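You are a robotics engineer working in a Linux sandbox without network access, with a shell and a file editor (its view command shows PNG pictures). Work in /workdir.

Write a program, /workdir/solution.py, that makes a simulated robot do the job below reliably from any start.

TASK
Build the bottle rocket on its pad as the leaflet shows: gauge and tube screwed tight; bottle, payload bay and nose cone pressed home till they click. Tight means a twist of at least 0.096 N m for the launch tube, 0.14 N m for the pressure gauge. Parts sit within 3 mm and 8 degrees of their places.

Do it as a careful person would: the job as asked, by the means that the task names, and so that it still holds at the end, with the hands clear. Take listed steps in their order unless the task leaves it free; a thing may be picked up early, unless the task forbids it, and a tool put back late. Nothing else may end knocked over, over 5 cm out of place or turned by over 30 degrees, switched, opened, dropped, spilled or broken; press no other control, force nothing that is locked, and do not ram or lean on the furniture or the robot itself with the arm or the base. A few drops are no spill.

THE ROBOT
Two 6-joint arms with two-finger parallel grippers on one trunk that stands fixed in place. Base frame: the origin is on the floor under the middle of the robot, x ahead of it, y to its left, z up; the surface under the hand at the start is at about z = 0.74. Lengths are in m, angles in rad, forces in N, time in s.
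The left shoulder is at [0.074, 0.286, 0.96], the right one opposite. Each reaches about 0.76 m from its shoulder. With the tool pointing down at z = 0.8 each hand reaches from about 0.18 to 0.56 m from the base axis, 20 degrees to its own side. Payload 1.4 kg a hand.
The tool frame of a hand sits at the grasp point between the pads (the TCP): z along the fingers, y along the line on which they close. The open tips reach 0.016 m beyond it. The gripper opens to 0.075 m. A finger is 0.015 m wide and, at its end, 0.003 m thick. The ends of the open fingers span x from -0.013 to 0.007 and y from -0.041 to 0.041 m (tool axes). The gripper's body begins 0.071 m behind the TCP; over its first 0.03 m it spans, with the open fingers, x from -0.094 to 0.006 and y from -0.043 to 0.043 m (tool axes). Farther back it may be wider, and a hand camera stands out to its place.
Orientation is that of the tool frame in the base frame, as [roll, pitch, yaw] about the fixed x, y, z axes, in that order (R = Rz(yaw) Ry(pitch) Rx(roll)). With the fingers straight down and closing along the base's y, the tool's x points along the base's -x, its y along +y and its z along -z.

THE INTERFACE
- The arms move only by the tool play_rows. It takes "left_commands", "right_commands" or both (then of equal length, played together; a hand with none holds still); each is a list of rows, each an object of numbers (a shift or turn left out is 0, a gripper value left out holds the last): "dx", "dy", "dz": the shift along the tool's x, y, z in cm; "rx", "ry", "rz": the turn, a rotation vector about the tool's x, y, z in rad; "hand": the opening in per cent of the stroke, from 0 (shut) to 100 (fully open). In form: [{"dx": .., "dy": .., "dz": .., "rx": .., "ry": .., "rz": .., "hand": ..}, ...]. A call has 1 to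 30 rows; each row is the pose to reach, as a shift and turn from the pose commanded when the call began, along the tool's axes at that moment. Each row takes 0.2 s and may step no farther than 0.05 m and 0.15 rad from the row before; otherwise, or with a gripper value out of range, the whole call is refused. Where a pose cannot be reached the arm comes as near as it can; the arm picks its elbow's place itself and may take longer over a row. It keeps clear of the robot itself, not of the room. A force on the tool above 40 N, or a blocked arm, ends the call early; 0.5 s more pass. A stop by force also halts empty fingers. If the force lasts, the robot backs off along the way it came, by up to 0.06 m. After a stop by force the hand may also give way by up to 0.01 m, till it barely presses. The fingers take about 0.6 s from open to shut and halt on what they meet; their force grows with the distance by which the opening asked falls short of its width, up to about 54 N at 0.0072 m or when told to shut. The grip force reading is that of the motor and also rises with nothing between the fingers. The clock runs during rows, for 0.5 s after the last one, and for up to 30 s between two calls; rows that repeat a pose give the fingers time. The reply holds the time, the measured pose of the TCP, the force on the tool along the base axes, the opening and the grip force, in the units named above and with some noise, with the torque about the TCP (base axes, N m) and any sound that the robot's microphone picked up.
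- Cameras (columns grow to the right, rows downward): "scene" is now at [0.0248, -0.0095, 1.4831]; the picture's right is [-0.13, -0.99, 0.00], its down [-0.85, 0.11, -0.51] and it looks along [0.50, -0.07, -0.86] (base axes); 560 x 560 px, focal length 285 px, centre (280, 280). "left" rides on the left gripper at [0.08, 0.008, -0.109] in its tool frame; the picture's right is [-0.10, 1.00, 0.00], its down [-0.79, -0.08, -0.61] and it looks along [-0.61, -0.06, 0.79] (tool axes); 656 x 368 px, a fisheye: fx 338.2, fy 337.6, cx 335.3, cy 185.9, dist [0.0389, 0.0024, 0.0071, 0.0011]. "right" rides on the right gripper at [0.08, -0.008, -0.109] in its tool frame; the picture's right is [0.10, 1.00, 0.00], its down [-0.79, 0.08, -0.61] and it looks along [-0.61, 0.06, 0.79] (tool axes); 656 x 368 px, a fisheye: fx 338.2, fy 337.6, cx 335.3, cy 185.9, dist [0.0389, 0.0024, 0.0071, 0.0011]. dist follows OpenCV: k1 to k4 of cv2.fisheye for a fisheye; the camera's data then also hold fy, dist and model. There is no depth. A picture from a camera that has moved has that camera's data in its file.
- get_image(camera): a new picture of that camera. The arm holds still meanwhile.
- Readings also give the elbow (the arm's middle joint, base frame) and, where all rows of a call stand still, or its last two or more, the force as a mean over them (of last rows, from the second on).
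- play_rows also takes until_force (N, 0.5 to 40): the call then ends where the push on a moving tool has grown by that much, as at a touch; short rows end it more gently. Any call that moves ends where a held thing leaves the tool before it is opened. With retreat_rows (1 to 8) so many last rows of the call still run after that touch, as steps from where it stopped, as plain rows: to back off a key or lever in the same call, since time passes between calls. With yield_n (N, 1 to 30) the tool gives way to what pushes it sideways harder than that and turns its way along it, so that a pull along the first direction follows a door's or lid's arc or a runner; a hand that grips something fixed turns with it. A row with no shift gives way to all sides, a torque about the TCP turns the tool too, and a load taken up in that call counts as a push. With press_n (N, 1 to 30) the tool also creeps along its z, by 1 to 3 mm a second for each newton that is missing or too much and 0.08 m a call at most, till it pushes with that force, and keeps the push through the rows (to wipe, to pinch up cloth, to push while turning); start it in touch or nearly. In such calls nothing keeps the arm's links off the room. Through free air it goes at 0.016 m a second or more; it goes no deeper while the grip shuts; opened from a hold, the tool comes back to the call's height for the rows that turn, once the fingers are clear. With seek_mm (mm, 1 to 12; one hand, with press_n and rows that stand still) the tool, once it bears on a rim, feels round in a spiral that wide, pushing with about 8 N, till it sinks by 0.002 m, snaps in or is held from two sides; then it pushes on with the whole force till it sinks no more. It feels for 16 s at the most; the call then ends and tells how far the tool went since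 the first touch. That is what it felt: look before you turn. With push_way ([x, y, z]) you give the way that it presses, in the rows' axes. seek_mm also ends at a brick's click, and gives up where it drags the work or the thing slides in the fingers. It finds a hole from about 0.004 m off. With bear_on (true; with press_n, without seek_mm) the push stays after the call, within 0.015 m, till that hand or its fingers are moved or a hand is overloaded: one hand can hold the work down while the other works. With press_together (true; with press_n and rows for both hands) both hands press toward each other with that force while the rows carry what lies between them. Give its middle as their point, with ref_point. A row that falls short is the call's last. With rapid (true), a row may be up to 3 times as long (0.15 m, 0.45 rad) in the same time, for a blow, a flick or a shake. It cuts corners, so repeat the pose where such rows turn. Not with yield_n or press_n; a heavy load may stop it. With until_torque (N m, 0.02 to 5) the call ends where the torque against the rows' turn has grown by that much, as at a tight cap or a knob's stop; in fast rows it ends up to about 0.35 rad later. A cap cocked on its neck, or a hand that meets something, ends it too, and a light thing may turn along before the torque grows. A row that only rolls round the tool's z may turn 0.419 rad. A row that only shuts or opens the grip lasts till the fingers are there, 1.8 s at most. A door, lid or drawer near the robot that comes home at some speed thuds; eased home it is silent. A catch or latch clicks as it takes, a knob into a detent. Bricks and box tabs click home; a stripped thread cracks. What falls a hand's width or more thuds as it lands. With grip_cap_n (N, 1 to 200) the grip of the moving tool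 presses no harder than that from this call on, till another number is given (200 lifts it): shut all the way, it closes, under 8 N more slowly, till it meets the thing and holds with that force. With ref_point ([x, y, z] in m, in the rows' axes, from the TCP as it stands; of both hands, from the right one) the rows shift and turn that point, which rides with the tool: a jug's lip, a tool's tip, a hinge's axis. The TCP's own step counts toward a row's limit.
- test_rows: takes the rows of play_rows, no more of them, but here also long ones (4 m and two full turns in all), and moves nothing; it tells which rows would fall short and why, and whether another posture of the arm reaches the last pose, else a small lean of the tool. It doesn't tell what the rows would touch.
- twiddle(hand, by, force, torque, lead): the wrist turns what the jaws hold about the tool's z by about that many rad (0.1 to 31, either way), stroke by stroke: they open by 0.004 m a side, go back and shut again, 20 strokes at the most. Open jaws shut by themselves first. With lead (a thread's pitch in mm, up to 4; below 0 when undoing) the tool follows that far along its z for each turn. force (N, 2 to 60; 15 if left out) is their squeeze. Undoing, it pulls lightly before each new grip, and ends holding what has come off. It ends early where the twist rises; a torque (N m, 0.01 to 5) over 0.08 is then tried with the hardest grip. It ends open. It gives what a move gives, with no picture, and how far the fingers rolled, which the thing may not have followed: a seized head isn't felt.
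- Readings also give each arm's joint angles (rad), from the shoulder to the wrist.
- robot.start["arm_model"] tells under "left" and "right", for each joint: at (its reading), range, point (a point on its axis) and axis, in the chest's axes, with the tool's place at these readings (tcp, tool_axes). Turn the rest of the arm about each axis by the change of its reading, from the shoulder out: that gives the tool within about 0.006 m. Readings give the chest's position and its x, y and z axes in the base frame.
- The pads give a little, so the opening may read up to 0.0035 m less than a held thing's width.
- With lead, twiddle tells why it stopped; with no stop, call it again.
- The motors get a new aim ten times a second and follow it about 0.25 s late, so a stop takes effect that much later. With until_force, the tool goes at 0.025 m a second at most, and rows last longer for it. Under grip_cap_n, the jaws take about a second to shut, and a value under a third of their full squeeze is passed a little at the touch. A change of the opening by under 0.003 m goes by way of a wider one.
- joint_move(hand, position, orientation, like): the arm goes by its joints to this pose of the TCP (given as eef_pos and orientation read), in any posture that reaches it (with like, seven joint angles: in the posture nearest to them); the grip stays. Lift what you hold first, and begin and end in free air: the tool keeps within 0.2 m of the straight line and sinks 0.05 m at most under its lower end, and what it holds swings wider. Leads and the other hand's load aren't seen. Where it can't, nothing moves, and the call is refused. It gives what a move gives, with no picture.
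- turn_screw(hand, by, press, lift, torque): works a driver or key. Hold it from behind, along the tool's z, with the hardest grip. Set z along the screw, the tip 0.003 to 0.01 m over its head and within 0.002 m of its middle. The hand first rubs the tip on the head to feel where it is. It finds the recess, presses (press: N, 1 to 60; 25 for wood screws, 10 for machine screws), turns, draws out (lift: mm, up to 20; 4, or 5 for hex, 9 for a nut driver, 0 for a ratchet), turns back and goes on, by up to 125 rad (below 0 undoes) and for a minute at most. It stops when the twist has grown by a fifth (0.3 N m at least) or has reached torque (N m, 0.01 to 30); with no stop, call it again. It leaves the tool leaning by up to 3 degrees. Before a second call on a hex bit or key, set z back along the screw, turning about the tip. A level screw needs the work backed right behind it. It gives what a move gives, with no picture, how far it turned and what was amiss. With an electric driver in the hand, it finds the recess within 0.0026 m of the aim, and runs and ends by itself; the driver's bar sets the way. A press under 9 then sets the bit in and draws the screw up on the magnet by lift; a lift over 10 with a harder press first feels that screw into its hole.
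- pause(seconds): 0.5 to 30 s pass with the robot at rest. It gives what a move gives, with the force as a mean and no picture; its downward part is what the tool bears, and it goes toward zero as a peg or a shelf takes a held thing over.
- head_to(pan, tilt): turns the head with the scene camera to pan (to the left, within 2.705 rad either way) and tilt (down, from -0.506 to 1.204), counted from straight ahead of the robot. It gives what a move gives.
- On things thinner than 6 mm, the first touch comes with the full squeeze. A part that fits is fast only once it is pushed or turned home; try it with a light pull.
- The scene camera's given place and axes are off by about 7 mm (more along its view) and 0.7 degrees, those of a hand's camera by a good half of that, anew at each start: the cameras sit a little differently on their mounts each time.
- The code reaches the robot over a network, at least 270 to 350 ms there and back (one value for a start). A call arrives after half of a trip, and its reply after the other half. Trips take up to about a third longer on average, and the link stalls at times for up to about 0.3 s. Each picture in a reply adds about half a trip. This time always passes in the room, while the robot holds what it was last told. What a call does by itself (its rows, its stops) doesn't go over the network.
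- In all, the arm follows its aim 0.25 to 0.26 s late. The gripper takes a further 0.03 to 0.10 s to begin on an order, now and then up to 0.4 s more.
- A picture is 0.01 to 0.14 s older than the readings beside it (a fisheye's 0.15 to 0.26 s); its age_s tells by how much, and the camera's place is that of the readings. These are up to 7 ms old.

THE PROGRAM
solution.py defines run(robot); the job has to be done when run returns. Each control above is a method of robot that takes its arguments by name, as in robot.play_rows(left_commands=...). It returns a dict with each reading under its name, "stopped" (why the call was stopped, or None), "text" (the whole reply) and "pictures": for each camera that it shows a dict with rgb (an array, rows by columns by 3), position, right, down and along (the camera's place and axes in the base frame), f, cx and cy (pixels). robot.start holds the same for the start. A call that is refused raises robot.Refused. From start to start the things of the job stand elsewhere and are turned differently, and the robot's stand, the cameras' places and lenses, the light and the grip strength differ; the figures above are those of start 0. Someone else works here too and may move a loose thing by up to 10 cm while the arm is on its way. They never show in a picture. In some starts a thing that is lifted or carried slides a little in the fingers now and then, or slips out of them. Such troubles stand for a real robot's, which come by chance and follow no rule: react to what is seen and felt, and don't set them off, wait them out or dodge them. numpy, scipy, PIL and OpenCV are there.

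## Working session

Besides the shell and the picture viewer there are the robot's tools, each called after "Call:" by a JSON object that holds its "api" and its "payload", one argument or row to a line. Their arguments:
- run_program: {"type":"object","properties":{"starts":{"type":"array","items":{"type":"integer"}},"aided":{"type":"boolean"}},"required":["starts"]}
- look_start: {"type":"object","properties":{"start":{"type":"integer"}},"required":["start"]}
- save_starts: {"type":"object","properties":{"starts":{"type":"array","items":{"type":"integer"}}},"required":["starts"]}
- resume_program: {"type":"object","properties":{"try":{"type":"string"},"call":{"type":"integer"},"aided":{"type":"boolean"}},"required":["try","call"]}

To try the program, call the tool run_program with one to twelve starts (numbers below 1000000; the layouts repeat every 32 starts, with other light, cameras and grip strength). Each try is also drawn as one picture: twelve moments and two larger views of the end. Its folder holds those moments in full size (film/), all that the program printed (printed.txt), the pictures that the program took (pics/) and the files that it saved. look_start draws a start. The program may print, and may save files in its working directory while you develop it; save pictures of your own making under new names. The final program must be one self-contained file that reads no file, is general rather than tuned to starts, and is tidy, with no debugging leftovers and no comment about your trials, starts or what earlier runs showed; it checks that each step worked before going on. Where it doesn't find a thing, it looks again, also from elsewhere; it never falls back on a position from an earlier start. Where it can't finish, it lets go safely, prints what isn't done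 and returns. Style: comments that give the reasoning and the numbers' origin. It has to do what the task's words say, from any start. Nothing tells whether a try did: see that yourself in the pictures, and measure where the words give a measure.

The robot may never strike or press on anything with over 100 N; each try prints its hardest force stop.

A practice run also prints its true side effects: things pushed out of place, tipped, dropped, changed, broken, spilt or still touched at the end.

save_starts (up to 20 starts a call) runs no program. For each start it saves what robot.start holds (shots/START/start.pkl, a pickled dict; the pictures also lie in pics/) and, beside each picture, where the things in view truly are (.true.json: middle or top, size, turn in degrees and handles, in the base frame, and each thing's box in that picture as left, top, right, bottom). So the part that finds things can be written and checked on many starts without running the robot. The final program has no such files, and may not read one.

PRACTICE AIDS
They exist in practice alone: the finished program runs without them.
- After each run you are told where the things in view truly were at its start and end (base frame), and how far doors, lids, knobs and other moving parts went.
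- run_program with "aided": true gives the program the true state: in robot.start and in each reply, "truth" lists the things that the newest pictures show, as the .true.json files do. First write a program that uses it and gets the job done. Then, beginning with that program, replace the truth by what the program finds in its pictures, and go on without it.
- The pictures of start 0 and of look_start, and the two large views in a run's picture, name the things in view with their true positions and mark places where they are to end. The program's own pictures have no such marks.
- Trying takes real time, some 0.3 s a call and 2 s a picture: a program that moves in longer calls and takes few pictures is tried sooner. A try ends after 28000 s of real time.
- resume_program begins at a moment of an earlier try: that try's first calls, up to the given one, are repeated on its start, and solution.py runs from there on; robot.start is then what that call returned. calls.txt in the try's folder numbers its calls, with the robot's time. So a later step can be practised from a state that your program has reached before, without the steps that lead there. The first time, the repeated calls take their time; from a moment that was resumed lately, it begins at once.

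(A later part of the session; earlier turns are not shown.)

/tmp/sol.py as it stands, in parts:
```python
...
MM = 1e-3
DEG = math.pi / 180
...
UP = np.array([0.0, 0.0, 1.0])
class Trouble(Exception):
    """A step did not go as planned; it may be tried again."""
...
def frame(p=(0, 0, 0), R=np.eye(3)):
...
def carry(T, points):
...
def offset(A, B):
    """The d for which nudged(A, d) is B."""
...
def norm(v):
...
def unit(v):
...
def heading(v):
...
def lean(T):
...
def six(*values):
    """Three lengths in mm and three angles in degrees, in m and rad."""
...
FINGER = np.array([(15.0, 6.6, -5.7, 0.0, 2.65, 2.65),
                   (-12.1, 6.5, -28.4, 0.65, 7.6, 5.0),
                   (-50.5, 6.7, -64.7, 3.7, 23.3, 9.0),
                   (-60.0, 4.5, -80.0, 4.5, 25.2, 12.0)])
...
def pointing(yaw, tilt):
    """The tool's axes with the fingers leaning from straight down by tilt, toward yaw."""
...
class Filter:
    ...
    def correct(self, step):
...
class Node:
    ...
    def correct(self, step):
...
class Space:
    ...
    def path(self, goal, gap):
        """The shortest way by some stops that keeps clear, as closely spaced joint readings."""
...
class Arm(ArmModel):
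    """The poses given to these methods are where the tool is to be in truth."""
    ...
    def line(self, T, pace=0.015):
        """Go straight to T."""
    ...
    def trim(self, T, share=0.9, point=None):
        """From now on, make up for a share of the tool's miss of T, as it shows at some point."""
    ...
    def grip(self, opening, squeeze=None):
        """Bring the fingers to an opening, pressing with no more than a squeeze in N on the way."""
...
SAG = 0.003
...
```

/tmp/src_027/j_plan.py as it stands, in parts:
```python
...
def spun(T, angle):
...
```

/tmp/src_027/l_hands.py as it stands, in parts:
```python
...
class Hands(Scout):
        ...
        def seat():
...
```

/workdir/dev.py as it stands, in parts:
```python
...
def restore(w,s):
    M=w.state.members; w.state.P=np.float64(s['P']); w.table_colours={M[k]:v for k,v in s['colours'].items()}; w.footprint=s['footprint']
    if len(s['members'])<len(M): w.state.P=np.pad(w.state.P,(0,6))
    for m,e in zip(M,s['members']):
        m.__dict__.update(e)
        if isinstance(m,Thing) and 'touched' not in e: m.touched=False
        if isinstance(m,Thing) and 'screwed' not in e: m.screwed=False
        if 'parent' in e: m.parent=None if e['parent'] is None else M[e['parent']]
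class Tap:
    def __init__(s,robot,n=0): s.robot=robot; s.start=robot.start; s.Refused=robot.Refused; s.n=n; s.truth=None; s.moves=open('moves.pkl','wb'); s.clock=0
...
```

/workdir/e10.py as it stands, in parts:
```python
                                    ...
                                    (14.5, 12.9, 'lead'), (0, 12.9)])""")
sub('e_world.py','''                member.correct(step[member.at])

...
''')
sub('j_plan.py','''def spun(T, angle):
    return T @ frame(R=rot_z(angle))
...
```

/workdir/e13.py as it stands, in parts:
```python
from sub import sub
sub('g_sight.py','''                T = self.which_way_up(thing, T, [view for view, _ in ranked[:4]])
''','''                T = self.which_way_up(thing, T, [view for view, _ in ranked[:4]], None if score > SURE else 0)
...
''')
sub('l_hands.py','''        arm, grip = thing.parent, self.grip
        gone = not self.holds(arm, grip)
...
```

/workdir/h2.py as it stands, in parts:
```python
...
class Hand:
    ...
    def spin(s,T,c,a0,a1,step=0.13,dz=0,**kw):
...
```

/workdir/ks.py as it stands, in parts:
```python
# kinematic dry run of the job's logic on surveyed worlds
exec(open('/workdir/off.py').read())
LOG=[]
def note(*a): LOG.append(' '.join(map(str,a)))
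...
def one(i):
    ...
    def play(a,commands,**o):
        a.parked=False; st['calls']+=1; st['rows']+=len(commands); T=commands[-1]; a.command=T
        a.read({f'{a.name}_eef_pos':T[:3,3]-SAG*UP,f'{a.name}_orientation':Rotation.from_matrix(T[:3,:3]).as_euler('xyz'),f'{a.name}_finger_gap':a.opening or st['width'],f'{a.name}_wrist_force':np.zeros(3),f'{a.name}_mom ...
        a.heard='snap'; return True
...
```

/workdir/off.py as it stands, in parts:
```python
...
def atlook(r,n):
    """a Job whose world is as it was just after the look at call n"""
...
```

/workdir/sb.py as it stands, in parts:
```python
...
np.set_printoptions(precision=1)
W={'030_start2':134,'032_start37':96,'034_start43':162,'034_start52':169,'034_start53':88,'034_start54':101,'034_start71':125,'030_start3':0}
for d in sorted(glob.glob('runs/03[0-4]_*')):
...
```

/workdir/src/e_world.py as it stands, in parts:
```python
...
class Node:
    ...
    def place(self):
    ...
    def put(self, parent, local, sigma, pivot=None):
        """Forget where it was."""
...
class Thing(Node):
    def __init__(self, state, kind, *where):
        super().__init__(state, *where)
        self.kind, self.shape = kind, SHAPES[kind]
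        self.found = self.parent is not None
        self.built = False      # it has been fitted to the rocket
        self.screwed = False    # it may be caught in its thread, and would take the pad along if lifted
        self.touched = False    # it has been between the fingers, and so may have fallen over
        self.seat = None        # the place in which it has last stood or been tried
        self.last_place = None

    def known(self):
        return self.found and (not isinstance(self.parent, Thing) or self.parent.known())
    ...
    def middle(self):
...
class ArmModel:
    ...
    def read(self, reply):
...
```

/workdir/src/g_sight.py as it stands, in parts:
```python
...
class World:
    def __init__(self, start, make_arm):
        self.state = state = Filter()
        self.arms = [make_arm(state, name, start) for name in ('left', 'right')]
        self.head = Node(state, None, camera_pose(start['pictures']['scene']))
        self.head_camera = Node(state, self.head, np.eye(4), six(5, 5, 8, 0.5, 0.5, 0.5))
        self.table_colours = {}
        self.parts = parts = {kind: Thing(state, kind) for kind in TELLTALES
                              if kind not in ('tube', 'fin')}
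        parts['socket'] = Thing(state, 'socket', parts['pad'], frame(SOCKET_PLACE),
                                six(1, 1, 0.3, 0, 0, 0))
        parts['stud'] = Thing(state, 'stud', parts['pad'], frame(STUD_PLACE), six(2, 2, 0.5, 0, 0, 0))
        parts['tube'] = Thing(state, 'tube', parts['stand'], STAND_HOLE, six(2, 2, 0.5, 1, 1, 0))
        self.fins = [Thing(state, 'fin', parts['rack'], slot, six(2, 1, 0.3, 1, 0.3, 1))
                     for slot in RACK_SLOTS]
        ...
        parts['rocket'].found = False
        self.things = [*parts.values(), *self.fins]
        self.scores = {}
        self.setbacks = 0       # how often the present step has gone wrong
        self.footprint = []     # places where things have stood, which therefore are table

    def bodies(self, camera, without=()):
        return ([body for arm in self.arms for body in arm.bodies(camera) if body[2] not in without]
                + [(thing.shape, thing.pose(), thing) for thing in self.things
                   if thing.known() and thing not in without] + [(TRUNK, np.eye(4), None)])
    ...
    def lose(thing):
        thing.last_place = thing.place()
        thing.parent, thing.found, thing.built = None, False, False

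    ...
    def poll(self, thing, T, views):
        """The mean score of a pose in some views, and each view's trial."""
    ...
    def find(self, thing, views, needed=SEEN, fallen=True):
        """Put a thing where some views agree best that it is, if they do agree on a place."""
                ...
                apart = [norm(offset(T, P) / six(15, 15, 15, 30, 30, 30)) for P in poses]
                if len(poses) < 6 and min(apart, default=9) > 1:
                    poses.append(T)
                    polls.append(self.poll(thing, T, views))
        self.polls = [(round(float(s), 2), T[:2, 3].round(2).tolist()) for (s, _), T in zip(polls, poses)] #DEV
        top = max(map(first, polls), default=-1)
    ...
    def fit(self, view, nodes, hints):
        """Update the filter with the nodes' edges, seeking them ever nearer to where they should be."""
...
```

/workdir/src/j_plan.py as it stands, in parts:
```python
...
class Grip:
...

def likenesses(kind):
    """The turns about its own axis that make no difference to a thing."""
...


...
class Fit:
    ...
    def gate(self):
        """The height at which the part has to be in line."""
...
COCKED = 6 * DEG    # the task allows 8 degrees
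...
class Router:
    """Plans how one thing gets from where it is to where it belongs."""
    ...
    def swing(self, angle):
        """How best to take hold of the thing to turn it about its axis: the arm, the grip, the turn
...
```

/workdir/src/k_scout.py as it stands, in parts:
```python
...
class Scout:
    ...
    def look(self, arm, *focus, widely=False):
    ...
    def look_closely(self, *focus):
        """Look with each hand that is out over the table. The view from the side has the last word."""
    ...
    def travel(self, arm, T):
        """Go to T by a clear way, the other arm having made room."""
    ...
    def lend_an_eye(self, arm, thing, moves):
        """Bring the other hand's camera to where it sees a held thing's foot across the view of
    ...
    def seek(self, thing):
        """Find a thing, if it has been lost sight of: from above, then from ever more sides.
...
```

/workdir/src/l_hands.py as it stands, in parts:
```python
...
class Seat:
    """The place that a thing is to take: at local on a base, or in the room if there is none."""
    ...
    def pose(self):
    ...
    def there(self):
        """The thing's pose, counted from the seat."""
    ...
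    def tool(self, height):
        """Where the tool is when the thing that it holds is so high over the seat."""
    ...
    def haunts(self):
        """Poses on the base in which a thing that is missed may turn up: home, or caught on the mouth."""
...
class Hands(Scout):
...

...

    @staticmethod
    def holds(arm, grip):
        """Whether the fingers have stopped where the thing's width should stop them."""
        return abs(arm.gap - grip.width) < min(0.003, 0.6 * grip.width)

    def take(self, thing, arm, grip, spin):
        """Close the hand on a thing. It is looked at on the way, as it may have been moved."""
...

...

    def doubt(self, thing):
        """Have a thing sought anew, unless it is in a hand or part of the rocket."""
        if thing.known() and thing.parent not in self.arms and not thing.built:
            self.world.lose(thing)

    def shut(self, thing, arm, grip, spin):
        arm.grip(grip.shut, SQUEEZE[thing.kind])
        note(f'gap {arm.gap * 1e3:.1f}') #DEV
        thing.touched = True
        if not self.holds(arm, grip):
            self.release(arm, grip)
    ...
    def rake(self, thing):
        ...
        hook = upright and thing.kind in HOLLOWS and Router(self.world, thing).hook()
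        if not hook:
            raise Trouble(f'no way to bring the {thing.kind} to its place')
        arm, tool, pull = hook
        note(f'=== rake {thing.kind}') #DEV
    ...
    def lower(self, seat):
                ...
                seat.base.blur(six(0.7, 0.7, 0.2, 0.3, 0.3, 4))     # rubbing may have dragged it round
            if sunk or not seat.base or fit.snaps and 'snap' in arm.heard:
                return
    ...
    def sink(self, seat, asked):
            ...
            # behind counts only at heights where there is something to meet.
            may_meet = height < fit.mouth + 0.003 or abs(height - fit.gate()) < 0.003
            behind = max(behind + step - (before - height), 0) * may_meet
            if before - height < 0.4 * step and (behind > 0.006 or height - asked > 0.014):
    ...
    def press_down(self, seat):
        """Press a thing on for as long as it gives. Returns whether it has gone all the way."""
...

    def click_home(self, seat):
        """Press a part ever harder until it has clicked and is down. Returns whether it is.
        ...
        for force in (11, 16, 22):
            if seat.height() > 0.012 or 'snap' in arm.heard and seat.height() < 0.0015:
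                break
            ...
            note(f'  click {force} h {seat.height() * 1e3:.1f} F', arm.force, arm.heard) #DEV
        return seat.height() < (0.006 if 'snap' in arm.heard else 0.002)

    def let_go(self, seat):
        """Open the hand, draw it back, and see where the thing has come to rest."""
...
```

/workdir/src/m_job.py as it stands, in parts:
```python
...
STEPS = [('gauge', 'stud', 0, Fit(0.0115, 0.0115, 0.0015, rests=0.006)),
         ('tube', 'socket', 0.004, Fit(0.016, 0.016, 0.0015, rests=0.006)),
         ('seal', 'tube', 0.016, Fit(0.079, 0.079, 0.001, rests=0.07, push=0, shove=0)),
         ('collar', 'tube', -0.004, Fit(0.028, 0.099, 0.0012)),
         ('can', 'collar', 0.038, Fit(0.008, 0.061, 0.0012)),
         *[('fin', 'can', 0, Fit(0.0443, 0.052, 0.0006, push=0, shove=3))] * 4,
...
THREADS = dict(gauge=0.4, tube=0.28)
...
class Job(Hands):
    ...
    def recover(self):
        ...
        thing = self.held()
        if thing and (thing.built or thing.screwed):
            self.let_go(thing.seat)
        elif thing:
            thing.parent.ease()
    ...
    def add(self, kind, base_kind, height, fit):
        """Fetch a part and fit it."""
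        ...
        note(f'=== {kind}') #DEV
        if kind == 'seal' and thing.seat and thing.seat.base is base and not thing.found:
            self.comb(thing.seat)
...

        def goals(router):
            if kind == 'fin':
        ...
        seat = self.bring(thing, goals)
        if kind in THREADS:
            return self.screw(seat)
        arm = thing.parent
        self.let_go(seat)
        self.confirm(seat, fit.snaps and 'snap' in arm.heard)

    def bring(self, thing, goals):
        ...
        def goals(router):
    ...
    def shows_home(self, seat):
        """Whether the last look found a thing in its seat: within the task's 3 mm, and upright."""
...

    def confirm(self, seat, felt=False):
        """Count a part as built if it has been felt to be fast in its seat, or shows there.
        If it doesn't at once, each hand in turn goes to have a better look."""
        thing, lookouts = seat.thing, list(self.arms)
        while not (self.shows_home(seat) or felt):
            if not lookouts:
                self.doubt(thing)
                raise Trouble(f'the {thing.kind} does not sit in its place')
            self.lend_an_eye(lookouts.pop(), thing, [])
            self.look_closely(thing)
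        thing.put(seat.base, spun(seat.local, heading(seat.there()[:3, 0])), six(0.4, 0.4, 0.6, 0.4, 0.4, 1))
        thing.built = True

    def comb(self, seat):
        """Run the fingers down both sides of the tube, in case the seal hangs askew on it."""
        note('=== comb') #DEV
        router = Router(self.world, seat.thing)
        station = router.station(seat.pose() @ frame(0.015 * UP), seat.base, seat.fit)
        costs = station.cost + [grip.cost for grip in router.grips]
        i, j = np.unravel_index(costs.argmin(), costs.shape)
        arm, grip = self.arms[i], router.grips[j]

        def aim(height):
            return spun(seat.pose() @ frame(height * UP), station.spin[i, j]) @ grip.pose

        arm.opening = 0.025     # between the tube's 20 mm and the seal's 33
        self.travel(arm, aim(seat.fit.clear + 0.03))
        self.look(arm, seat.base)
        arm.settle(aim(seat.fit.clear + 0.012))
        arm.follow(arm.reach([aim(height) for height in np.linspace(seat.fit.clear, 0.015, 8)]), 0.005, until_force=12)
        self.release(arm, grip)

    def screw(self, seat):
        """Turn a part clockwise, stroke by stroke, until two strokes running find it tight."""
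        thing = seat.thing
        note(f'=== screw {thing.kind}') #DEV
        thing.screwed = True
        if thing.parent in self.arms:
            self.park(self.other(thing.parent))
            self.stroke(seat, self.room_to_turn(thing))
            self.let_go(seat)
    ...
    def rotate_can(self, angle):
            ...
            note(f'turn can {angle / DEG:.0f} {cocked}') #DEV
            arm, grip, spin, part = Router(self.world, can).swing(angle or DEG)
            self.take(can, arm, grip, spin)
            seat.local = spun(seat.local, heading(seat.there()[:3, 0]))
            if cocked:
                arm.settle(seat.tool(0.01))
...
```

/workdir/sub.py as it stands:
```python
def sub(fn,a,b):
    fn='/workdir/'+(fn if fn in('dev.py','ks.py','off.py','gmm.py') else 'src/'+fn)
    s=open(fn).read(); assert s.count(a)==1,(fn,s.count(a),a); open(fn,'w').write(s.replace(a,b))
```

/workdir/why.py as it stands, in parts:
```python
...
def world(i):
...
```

```bash
cd /workdir && export OMP_NUM_THREADS=1 OPENBLAS_NUM_THREADS=1; cat > /tmp/e3.py <<'E'
import sys; sys.path.insert(0,'/workdir')
from sub import sub
s=open('/workdir/src/m_job.py').read()
a=s.index("    def confirm(self"); b=s.index("    def screw(self")
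s=s[:a]+'''    def confirm(self, seat, felt=False):
        """Count a part as built if it has been felt to be fast in its seat, or shows there.
        If it doesn't at once, each hand in turn goes to have a better look."""
        thing, lookouts, views = seat.thing, list(self.arms), []
        while not (self.shows_home(seat) or felt):
            if not lookouts:
                self.doubt(thing)
                if not thing.found:
                    self.world.find(thing, views, 0.4)
                    note('  find', thing.kind, self.world.polls, thing.parent and thing.parent.kind) #DEV
                raise Trouble(f'the {thing.kind} does not sit in its place')
            self.lend_an_eye(lookouts.pop(), thing, [])
            views += self.look_closely(thing)
        thing.put(seat.base, spun(seat.local, heading(seat.there()[:3, 0])), six(0.4, 0.4, 0.6, 0.4, 0.4, 1))
        thing.built = True

    def check_seat(self, seat):
        """See whether a part that is not in a hand has dropped into its seat."""
        thing = seat.thing
        thing.put(seat.base, seat.local, six(0.8, 0.8, 3, 1.5, 1.5, 1.5))
        thing.found = True
        self.world.scores.pop(thing, None)
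        self.confirm(seat)

    def tap(self, seat):
        """Free the seal where it has jammed askew on the tube, by a tap on its high side."""
        note('=== tap') #DEV
        thing, tube = seat.thing, seat.base
        high = -unit(thing.pose()[:3, 2] * [1, 1, 0])
        rise = (thing.middle() - tube.place())[2]
        router = Router(self.world, thing)
        router.grips = pokes()
        station = router.station(frame(tube.place() + 0.0135 * high + (rise + 0.008) * UP))
        costs = station.cost + [grip.cost for grip in router.grips]
        i, j = np.unravel_index(costs.argmin(), costs.shape)
        if costs[i, j] == np.inf:
            return
        arm = self.arms[i]

        def aim(height):
            """The tool, with its lowest corner so high over the seal's middle."""
            spot = tube.place() + 0.0135 * high + (rise + height) * UP
            return spun(frame(spot), station.spin[i, j]) @ router.grips[j].pose

        arm.opening = 0
        self.travel(arm, aim(0.04))
        self.look(arm, tube)
        arm.line(aim(0.025))
        for height in (0.018, 0.013, 0.008, 0.003, -0.002):
            arm.trim(aim((arm.tool[:3, 3] - aim(0)[:3, 3])[2]), 0.7)
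            arm.line(aim(height), 0.005)
            note('  tap', offset(aim(0), arm.tool)[:3] * 1e3, arm.force) #DEV
        arm.line(aim(0.04))
        self.check_seat(seat)

'''+s[b:]
a=s.index("        if kind == 'seal' and thing.seat and"); b=s.index("        def goals(router):")
s=s[:a]+'''        seat = thing.seat if thing.seat and thing.seat.base is base else None     # of an earlier attempt
        if seat and not thing.found and kind not in THREADS and not fit.snaps:
            with contextlib.suppress(Trouble):
                return self.check_seat(seat)
        self.seek(thing)
        if seat and thing.parent is base:
            low = seat.height() < fit.rests + 0.005
            if low and kind in THREADS:
                return self.screw(seat)
            if low and fit.snaps:
                self.take(thing, *Router(self.world, thing).swing(DEG)[:3])
                thing.parent.heard = ''
                return self.finish(seat) if self.press_down(seat) else self.add(kind, base_kind, height, fit)
            if self.shows_home(seat):
                return self.confirm(seat)
            if kind == 'seal' and lean(seat.there()) > COCKED and self.world.setbacks % 3:
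                return self.tap(seat)

'''+s[b:]
s=s.replace('''        if kind in THREADS:
            return self.screw(seat)
        arm = thing.parent
        self.let_go(seat)
        self.confirm(seat, fit.snaps and 'snap' in arm.heard)
''','''        return self.screw(seat) if kind in THREADS else self.finish(seat)

    def finish(self, seat):
        arm = seat.thing.parent
        self.let_go(seat)
        self.confirm(seat, seat.fit.snaps and 'snap' in arm.heard)
''')
open('/workdir/src/m_job.py','w').write(s)
sub('j_plan.py',"""def likenesses(kind):""",'''def pokes():
    """Ways to put the lowest corner of the shut fingertips on a spot."""
    corner = frame(-np.array([FINGER[0, 1], 0, FINGER[0, 0]]) * MM)
    return [Grip(frame(R=pointing(0, tilt * DEG)) @ corner, np.zeros(3), 0, 0, 0.03, abs(tilt - 25) / 40)
            for tilt in range(15, 56, 10)]


def likenesses(kind):''')
sub('k_scout.py','''        scores = {}
        for arm in sorted(self.arms, key=lambda arm: arm is not focus[0].parent):
            if not arm.parked:
                self.look(arm, *focus)
                scores.update({t: max(s, scores.get(t, -1)) for t, s in self.world.scores.items()})
        self.world.scores = scores
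''','''        scores, views = {}, []
        for arm in sorted(self.arms, key=lambda arm: arm is not focus[0].parent):
            if not arm.parked:
                views.append(self.look(arm, *focus))
                scores.update({t: max(s, scores.get(t, -1)) for t, s in self.world.scores.items()})
        self.world.scores = scores
        return views
''')
sub('l_hands.py','''            may_meet = height < fit.mouth + 0.003 or abs(height - fit.gate()) < 0.003
''','''            may_meet = thing.kind != 'seal' and (height < fit.mouth + 0.003 or abs(height - fit.gate()) < 0.003)
''')
# phantoms
sub('e_world.py',"""        self.last_place = None
""","""        self.last_place = None
        self.missed_at = []     # places on the table at which it was sought in vain
""")
sub('g_sight.py',"""        thing.last_place = thing.place()
""","""        thing.last_place = thing.place()
""")
sub('l_hands.py',"""not thing.built:
            self.world.lose(thing)
""","""not thing.built:
            thing.missed_at += [thing.middle()] * (thing.parent is None)
            self.world.lose(thing)
""")
sub('g_sight.py',"""                    poses.append(T)
                    polls.append(self.poll(thing, T, views))
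""","""                    score, votes = self.poll(thing, T, views)
                    letdowns = sum(norm(carry(T, thing.shape.centre) - p) < 0.025 for p in thing.missed_at)
                    poses.append(T)
                    polls.append((score * 0.8 ** letdowns, votes))
""")
sub('g_sight.py',"if len(poses) < 6 and min","if len(poses) < 5 + len(haunts) and min")
sub('l_hands.py',"""        if not hook:
            raise""","""        if not hook:
            self.doubt(thing)
            raise""")
sub('dev.py',"""        if isinstance(m,Thing) and 'screwed' not in e: m.screwed=False
""","""        if isinstance(m,Thing) and 'screwed' not in e: m.screwed=False
        if isinstance(m,Thing) and 'missed_at' not in e: m.missed_at=[]
""")
E
python3 /tmp/e3.py; python3 build.py; sed -n '/    def add/,/    def bring/p' src/m_job.py; time python3 ks.py 2>&1 | cut -c1-330
```

```text
2963 lines
    def add(self, kind, base_kind, height, fit):
        """Fetch a part and fit it."""
        base, held = self.parts[base_kind], self.held()
        # After setbacks a new grip may do better.
        if held and (held.kind != kind or self.world.setbacks % 3 == 2 or self.can_is_cocked()):
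            self.set_aside(held)
        self.rotate_can(0)
        thing = self.held() or self.parts.get(kind) or self.next_fin()
        note(f'=== {kind}') #DEV
        seat = thing.seat if thing.seat and thing.seat.base is base else None     # of an earlier attempt
        if seat and not thing.found and kind not in THREADS and not fit.snaps:
            with contextlib.suppress(Trouble):
                return self.check_seat(seat)
        self.seek(thing)
        if seat and thing.parent is base:
            low = seat.height() < fit.rests + 0.005
            if low and kind in THREADS:
                return self.screw(seat)
            if low and fit.snaps:
                self.take(thing, *Router(self.world, thing).swing(DEG)[:3])
                thing.parent.heard = ''
                return self.finish(seat) if self.press_down(seat) else self.add(kind, base_kind, height, fit)
            if self.shows_home(seat):
                return self.confirm(seat)
            if kind == 'seal' and lean(seat.there()) > COCKED and self.world.setbacks % 3:
                return self.tap(seat)

        def goals(router):
            if kind == 'fin':
                return ([router.station(base.pose() @ rail, base, fit) for rail in self.free_rails()]
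                        + ([] if router.in_hand else self.turned_rails(router, fit)))
            return [router.station(base.pose() @ frame(height * UP), base, fit, ANY_TURN, kind in THREADS)]

        thing.screwed = False
        seat = self.bring(thing, goals)
        return self.screw(seat) if kind in THREADS else self.finish(seat)

    def finish(self, seat):
        arm = seat.thing.parent
        self.let_go(seat)
        self.confirm(seat, seat.fit.snaps and 'snap' in arm.heard)

    def bring(self, thing, goals):
0 ok {'calls': 471, 'rows': 2393, 'looks': 165, 'gauge': 7, 'tube': 5} 9s | tc 100 False
1 ok {'calls': 487, 'rows': 2481, 'looks': 170, 'gauge': 7, 'tube': 5} 16s | tc 90 False
2 ok {'calls': 470, 'rows': 2427, 'looks': 165, 'gauge': 7, 'tube': 5} 9s | tc 50 False
3 ok {'calls': 525, 'rows': 2661, 'looks': 180, 'gauge': 7, 'tube': 7} 17s | tc -25 False; tc 90 False; tc 90 False; tc 90 False; tc 15 False
4 ok {'calls': 504, 'rows': 2649, 'looks': 175, 'gauge': 7, 'tube': 5} 11s | tc -45 False; tc 90 False; tc 90 False; tc 15 False
5 ok {'calls': 526, 'rows': 2467, 'looks': 179, 'gauge': 13, 'tube': 5} 11s | tc -110 False; tc -90 False
6 ok {'calls': 475, 'rows': 2420, 'looks': 166, 'gauge': 8, 'tube': 5} 8s | tc 120 False
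7 ok {'calls': 482, 'rows': 2486, 'looks': 168, 'gauge': 7, 'tube': 5} 9s | tc 70 False; tc 90 False
8 ok {'calls': 481, 'rows': 2431, 'looks': 168, 'gauge': 7, 'tube': 5} 9s | tc 100 False; tc 90 False
9 ok {'calls': 645, 'rows': 2837, 'looks': 203, 'gauge': 28, 'tube': 7} 8s | tc -90 False; tc -20 False; tc -90 False; tc -20 False; tc -90 False; tc -20 False
10 ok {'calls': 485, 'rows': 2522, 'looks': 169, 'gauge': 8, 'tube': 5} 14s | tc 80 False; tc 90 False
11 ok {'calls': 497, 'rows': 2510, 'looks': 171, 'gauge': 9, 'tube': 6} 11s | tc -130 False; tc -90 False
12 ok {'calls': 470, 'rows': 2475, 'looks': 165, 'gauge': 7, 'tube': 5} 13s | tc 80 False
13 ok {'calls': 468, 'rows': 2370, 'looks': 166, 'gauge': 7, 'tube': 5} 10s | tc 10 False
14 ok {'calls': 522, 'rows': 2558, 'looks': 183, 'gauge': 7, 'tube': 7} 12s | tc 110 False; tc 40 False; leg 9.1 right tilt 15 [39.  9. 74.]; tc 90 False; leg 7.8 right tilt 15 [39.  9. 74.]; leg 5.7 right tilt 15 [ 50.87 -30.93  74.6 ]
15 ok {'calls': 485, 'rows': 2404, 'looks': 169, 'gauge': 7, 'tube': 6} 7s | tc 80 False; tc 90 False
16 ok {'calls': 480, 'rows': 2391, 'looks': 168, 'gauge': 7, 'tube': 5} 11s | tc 130 False; tc 90 False
17 ok {'calls': 499, 'rows': 2556, 'looks': 173, 'gauge': 7, 'tube': 6} 16s | tc 80 False; leg 9.4 right tilt 45 [41. 19. 74.]; leg 6.7 right tilt 45 [41. 19. 74.]
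18 ok {'calls': 506, 'rows': 2462, 'looks': 174, 'gauge': 10, 'tube': 5} 11s | tc 100 False; tc 10 False; tc 90 False
19 ok {'calls': 481, 'rows': 2425, 'looks': 168, 'gauge': 7, 'tube': 5} 11s | tc 80 False; tc 90 False
20 ok {'calls': 497, 'rows': 2449, 'looks': 172, 'gauge': 7, 'tube': 6} 8s | tc 80 False; tc 90 False; tc 20 False
21 ok {'calls': 497, 'rows': 2553, 'looks': 172, 'gauge': 7, 'tube': 6} 15s | tc 80 False; tc 90 False; tc 10 False
22 ok {'calls': 520, 'rows': 2673, 'looks': 180, 'gauge': 7, 'tube': 5} 15s | leg 8.8 right tilt 15 [27.  1. 74.]; leg 5.2 right tilt 15 [27.  1. 74.]; tc -50 False; tc 150 False; tc 30 False; tc -30 False
23 ok {'calls': 593, 'rows': 2796, 'looks': 200, 'gauge': 7, 'tube': 7} 21s | leg 9.5 left tilt 30 [33. 25. 74.]; leg 5.4 left tilt 30 [33. 25. 74.]; leg 10.3 left tilt 30 [39. 27. 74.]; leg 6.2 left tilt 30 [39. 27. 74.]; leg 9.2 right tilt 15 [ 55. -17.  74.]; tc -70 False; tc -10 False; leg 7.6 right tilt 15 [ 55. -17.  74.];
24 ok {'calls': 482, 'rows': 2487, 'looks': 168, 'gauge': 7, 'tube': 5} 11s | tc -100 False; tc -90 False
25 ok {'calls': 482, 'rows': 2492, 'looks': 168, 'gauge': 7, 'tube': 5} 10s | tc -130 False; tc -90 False
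26 ok {'calls': 496, 'rows': 2479, 'looks': 172, 'gauge': 7, 'tube': 6} 8s | tc -30 False; tc -90 False; tc -90 False
27 ok {'calls': 470, 'rows': 2450, 'looks': 165, 'gauge': 7, 'tube': 5} 11s | tc 90 False
28 ok {'calls': 475, 'rows': 2480, 'looks': 167, 'gauge': 7, 'tube': 5} 19s | 
29 ok {'calls': 470, 'rows': 2425, 'looks': 165, 'gauge': 7, 'tube': 5} 9s | tc -90 False
30 ok {'calls': 503, 'rows': 2525, 'looks': 173, 'gauge': 7, 'tube': 7} 8s | tc 80 False; tc 90 False; tc 20 False
31 ok {'calls': 515, 'rows': 2397, 'looks': 176, 'gauge': 10, 'tube': 7} 8s | tc 130 False; tc 60 False; tc 90 False
real	3m6.425s
user	6m0.600s
sys	0m0.756s
```

```bash
cd /workdir && cat > /tmp/e4.py <<'E'
import sys; sys.path.insert(0,'/workdir')
from sub import sub
sub('m_job.py','''            if low and fit.snaps:
                self.take(thing, *Router(self.world, thing).swing(DEG)[:3])
                thing.parent.heard = ''
                return self.finish(seat) if self.press_down(seat) else self.add(kind, base_kind, height, fit)
            if self.shows_home(seat):
''','''            if low and fit.snaps and self.world.setbacks % 4:
                self.take_in_place(seat, DEG)
                self.press_down(seat)
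                return self.finish(seat)
            if self.shows_home(seat):
''')
sub('m_job.py','''        if costs[i, j] == np.inf:
            return
''','''        if costs[i, j] == np.inf:
            raise Trouble('no way to tap the seal down')
''')
sub('m_job.py','''            arm, grip, spin, part = Router(self.world, can).swing(angle or DEG)
            self.take(can, arm, grip, spin)
            seat.local = spun(seat.local, heading(seat.there()[:3, 0]))
''','''            arm, part = self.take_in_place(seat, angle or DEG)
''')
sub('m_job.py','''        if thing and (thing.built or thing.screwed):
            self.let_go(thing.seat)
''','''        if thing and (thing.built or thing.screwed or self.has_clicked(thing.seat)):
            self.let_go(thing.seat)
''')
sub('m_job.py','''        arm = seat.thing.parent
        self.let_go(seat)
        self.confirm(seat, seat.fit.snaps and 'snap' in arm.heard)
''','''        clicked = self.has_clicked(seat)
        self.let_go(seat)
        self.confirm(seat, clicked)
''')
sub('l_hands.py',"if sunk or not seat.base or fit.snaps and 'snap' in arm.heard:","if sunk or not seat.base or self.has_clicked(seat):")
sub('l_hands.py','''    def doubt(self, thing):''','''    def take_in_place(self, seat, angle):
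        """Take hold of a part where it sits. Returns the arm, and how much of angle it can turn it by."""
        arm, grip, spin, part = Router(self.world, seat.thing).swing(angle)
        self.take(seat.thing, arm, grip, spin)
        seat.local, seat.aside = spun(seat.local, heading(seat.there()[:3, 0])), 0
        return arm, part

    def doubt(self, thing):''')
sub('l_hands.py','''    def click_home(self, seat):''','''    @staticmethod
    def has_clicked(seat):
        """Whether the part that is held over a seat has been heard to snap into it."""
        return seat and seat.fit.snaps and 'snap' in seat.thing.parent.heard

    def click_home(self, seat):''')
sub('l_hands.py',"if seat.height() > 0.012 or 'snap' in arm.heard and seat.height() < 0.0015:","if seat.height() > 0.012 or self.has_clicked(seat) and seat.height() < 0.0015:")
sub('l_hands.py',"(0.006 if 'snap' in arm.heard else 0.002)","(0.006 if self.has_clicked(seat) else 0.002)")
sub('l_hands.py',"""        thing.touched = True
""","""        thing.touched, arm.heard = True, ''
""")
E
python3 /tmp/e4.py; export OMP_NUM_THREADS=1 OPENBLAS_NUM_THREADS=1; python3 ks.py 3 14 | cut -c1-200; cat > tt.py <<'E'
exec(open('/workdir/ks.py').read().split("V='-v'")[0])
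# tap and fork dry run
for r,n in (('034_start43',352),('034_start52',286),('032_start37',304)):
    j=atlook(r,n); w=j.world; s=w.parts['seal']; tube=w.parts['tube']; s.seat=Seat(s,tube,frame(.016*UP),STEPS[2][3])
    for a in w.arms: a.correct(0); a.command=a.reading
    def play(a,commands,**o):
        a.parked=False; T=commands[-1]; a.command=T
        a.read({f'{a.name}_eef_pos':T[:3,3]-SAG*UP,f'{a.name}_orientation':Rotation.from_matrix(T[:3,:3]).as_euler('xyz'),f'{a.name}_finger_gap':a.opening,f'{a.name}_wrist_force':np.zeros(3),f'{a.name}_moment':np.zeros(3)}); return True
    Arm.play=play; j.look=lambda *a:None; j.check_seat=lambda s:None
    for h in s.seat.haunts()[2::2]:
        s.put(tube,h,six(1,1,1,1,1,1)); s.found=True; LOG.clear()
        try: j.tap(s.seat); print(r,LOG[-1],[(a.name,a.tool[:3,2]) for a in w.arms if not a.parked])
        except Trouble as e: print(r,e)
j=atlook('034_start74',817); w=j.world
for ang in (-.7,.7,.1):
    a,g,sp,part=Router(w,w.parts['can']).swing(ang); print(a.name,g.pose[:3,2],g.point,sp,part)
E
python3 tt.py; python3 build.py
```

```text
3 ok {'calls': 525, 'rows': 2661, 'looks': 180, 'gauge': 7, 'tube': 7} 19s | tc -25 False; tc 90 False; tc 90 False; tc 90 False; tc 15 False
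14 ok {'calls': 522, 'rows': 2558, 'looks': 183, 'gauge': 7, 'tube': 7} 13s | tc 110 False; tc 40 False; leg 9.1 right tilt 15 [39.  9. 74.]; tc 90 False; leg 7.8 right tilt 15 [39.  9. 74.]; leg 5.7 
034_start43   tap [ 0. -0. -2.] [0. 0. 0.] [('right', array([ 0.07,  0.42, -0.91]))]
034_start43   tap [-0. -0. -2.] [0. 0. 0.] [('right', array([ 0.37,  0.21, -0.91]))]
034_start43   tap [-0.  0. -2.] [0. 0. 0.] [('left', array([ 0.21, -0.37, -0.91]))]
034_start43   tap [-0. -0. -2.] [0. 0. 0.] [('right', array([ 0.37,  0.21, -0.91]))]
034_start52   tap [ 0. -0. -2.] [0. 0. 0.] [('right', array([ 0.42,  0.07, -0.91]))]
034_start52   tap [ 0. -0. -2.] [0. 0. 0.] [('right', array([ 0.32,  0.27, -0.91]))]
034_start52   tap [-0.  0. -2.] [0. 0. 0.] [('right', array([ 0.56,  0.1 , -0.82]))]
034_start52   tap [ 0.  0. -2.] [0. 0. 0.] [('right', array([ 0.32,  0.27, -0.91]))]
032_start37   tap [-0. -0. -2.] [0. 0. 0.] [('left', array([ 0.37, -0.21, -0.91]))]
032_start37   tap [-0. -0. -2.] [0. 0. 0.] [('left', array([-0.  , -0.42, -0.91]))]
032_start37   tap [-0.  0. -2.] [0. 0. 0.] [('left', array([ 0.37, -0.21, -0.91]))]
032_start37   tap [-0.  0. -2.] [0. 0. 0.] [('left', array([ 0.37,  0.21, -0.91]))]
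left [-0.5   0.   -0.87] [0.06 0.   0.05] 3.141592653589793 -0.6981317007977318
right [-0.64  0.   -0.77] [0.06 0.   0.05] 4.71238898038469 0.6981317007977318
right [-0.64  0.   -0.77] [0.06 0.   0.05] 4.71238898038469 0.1
2973 lines
```

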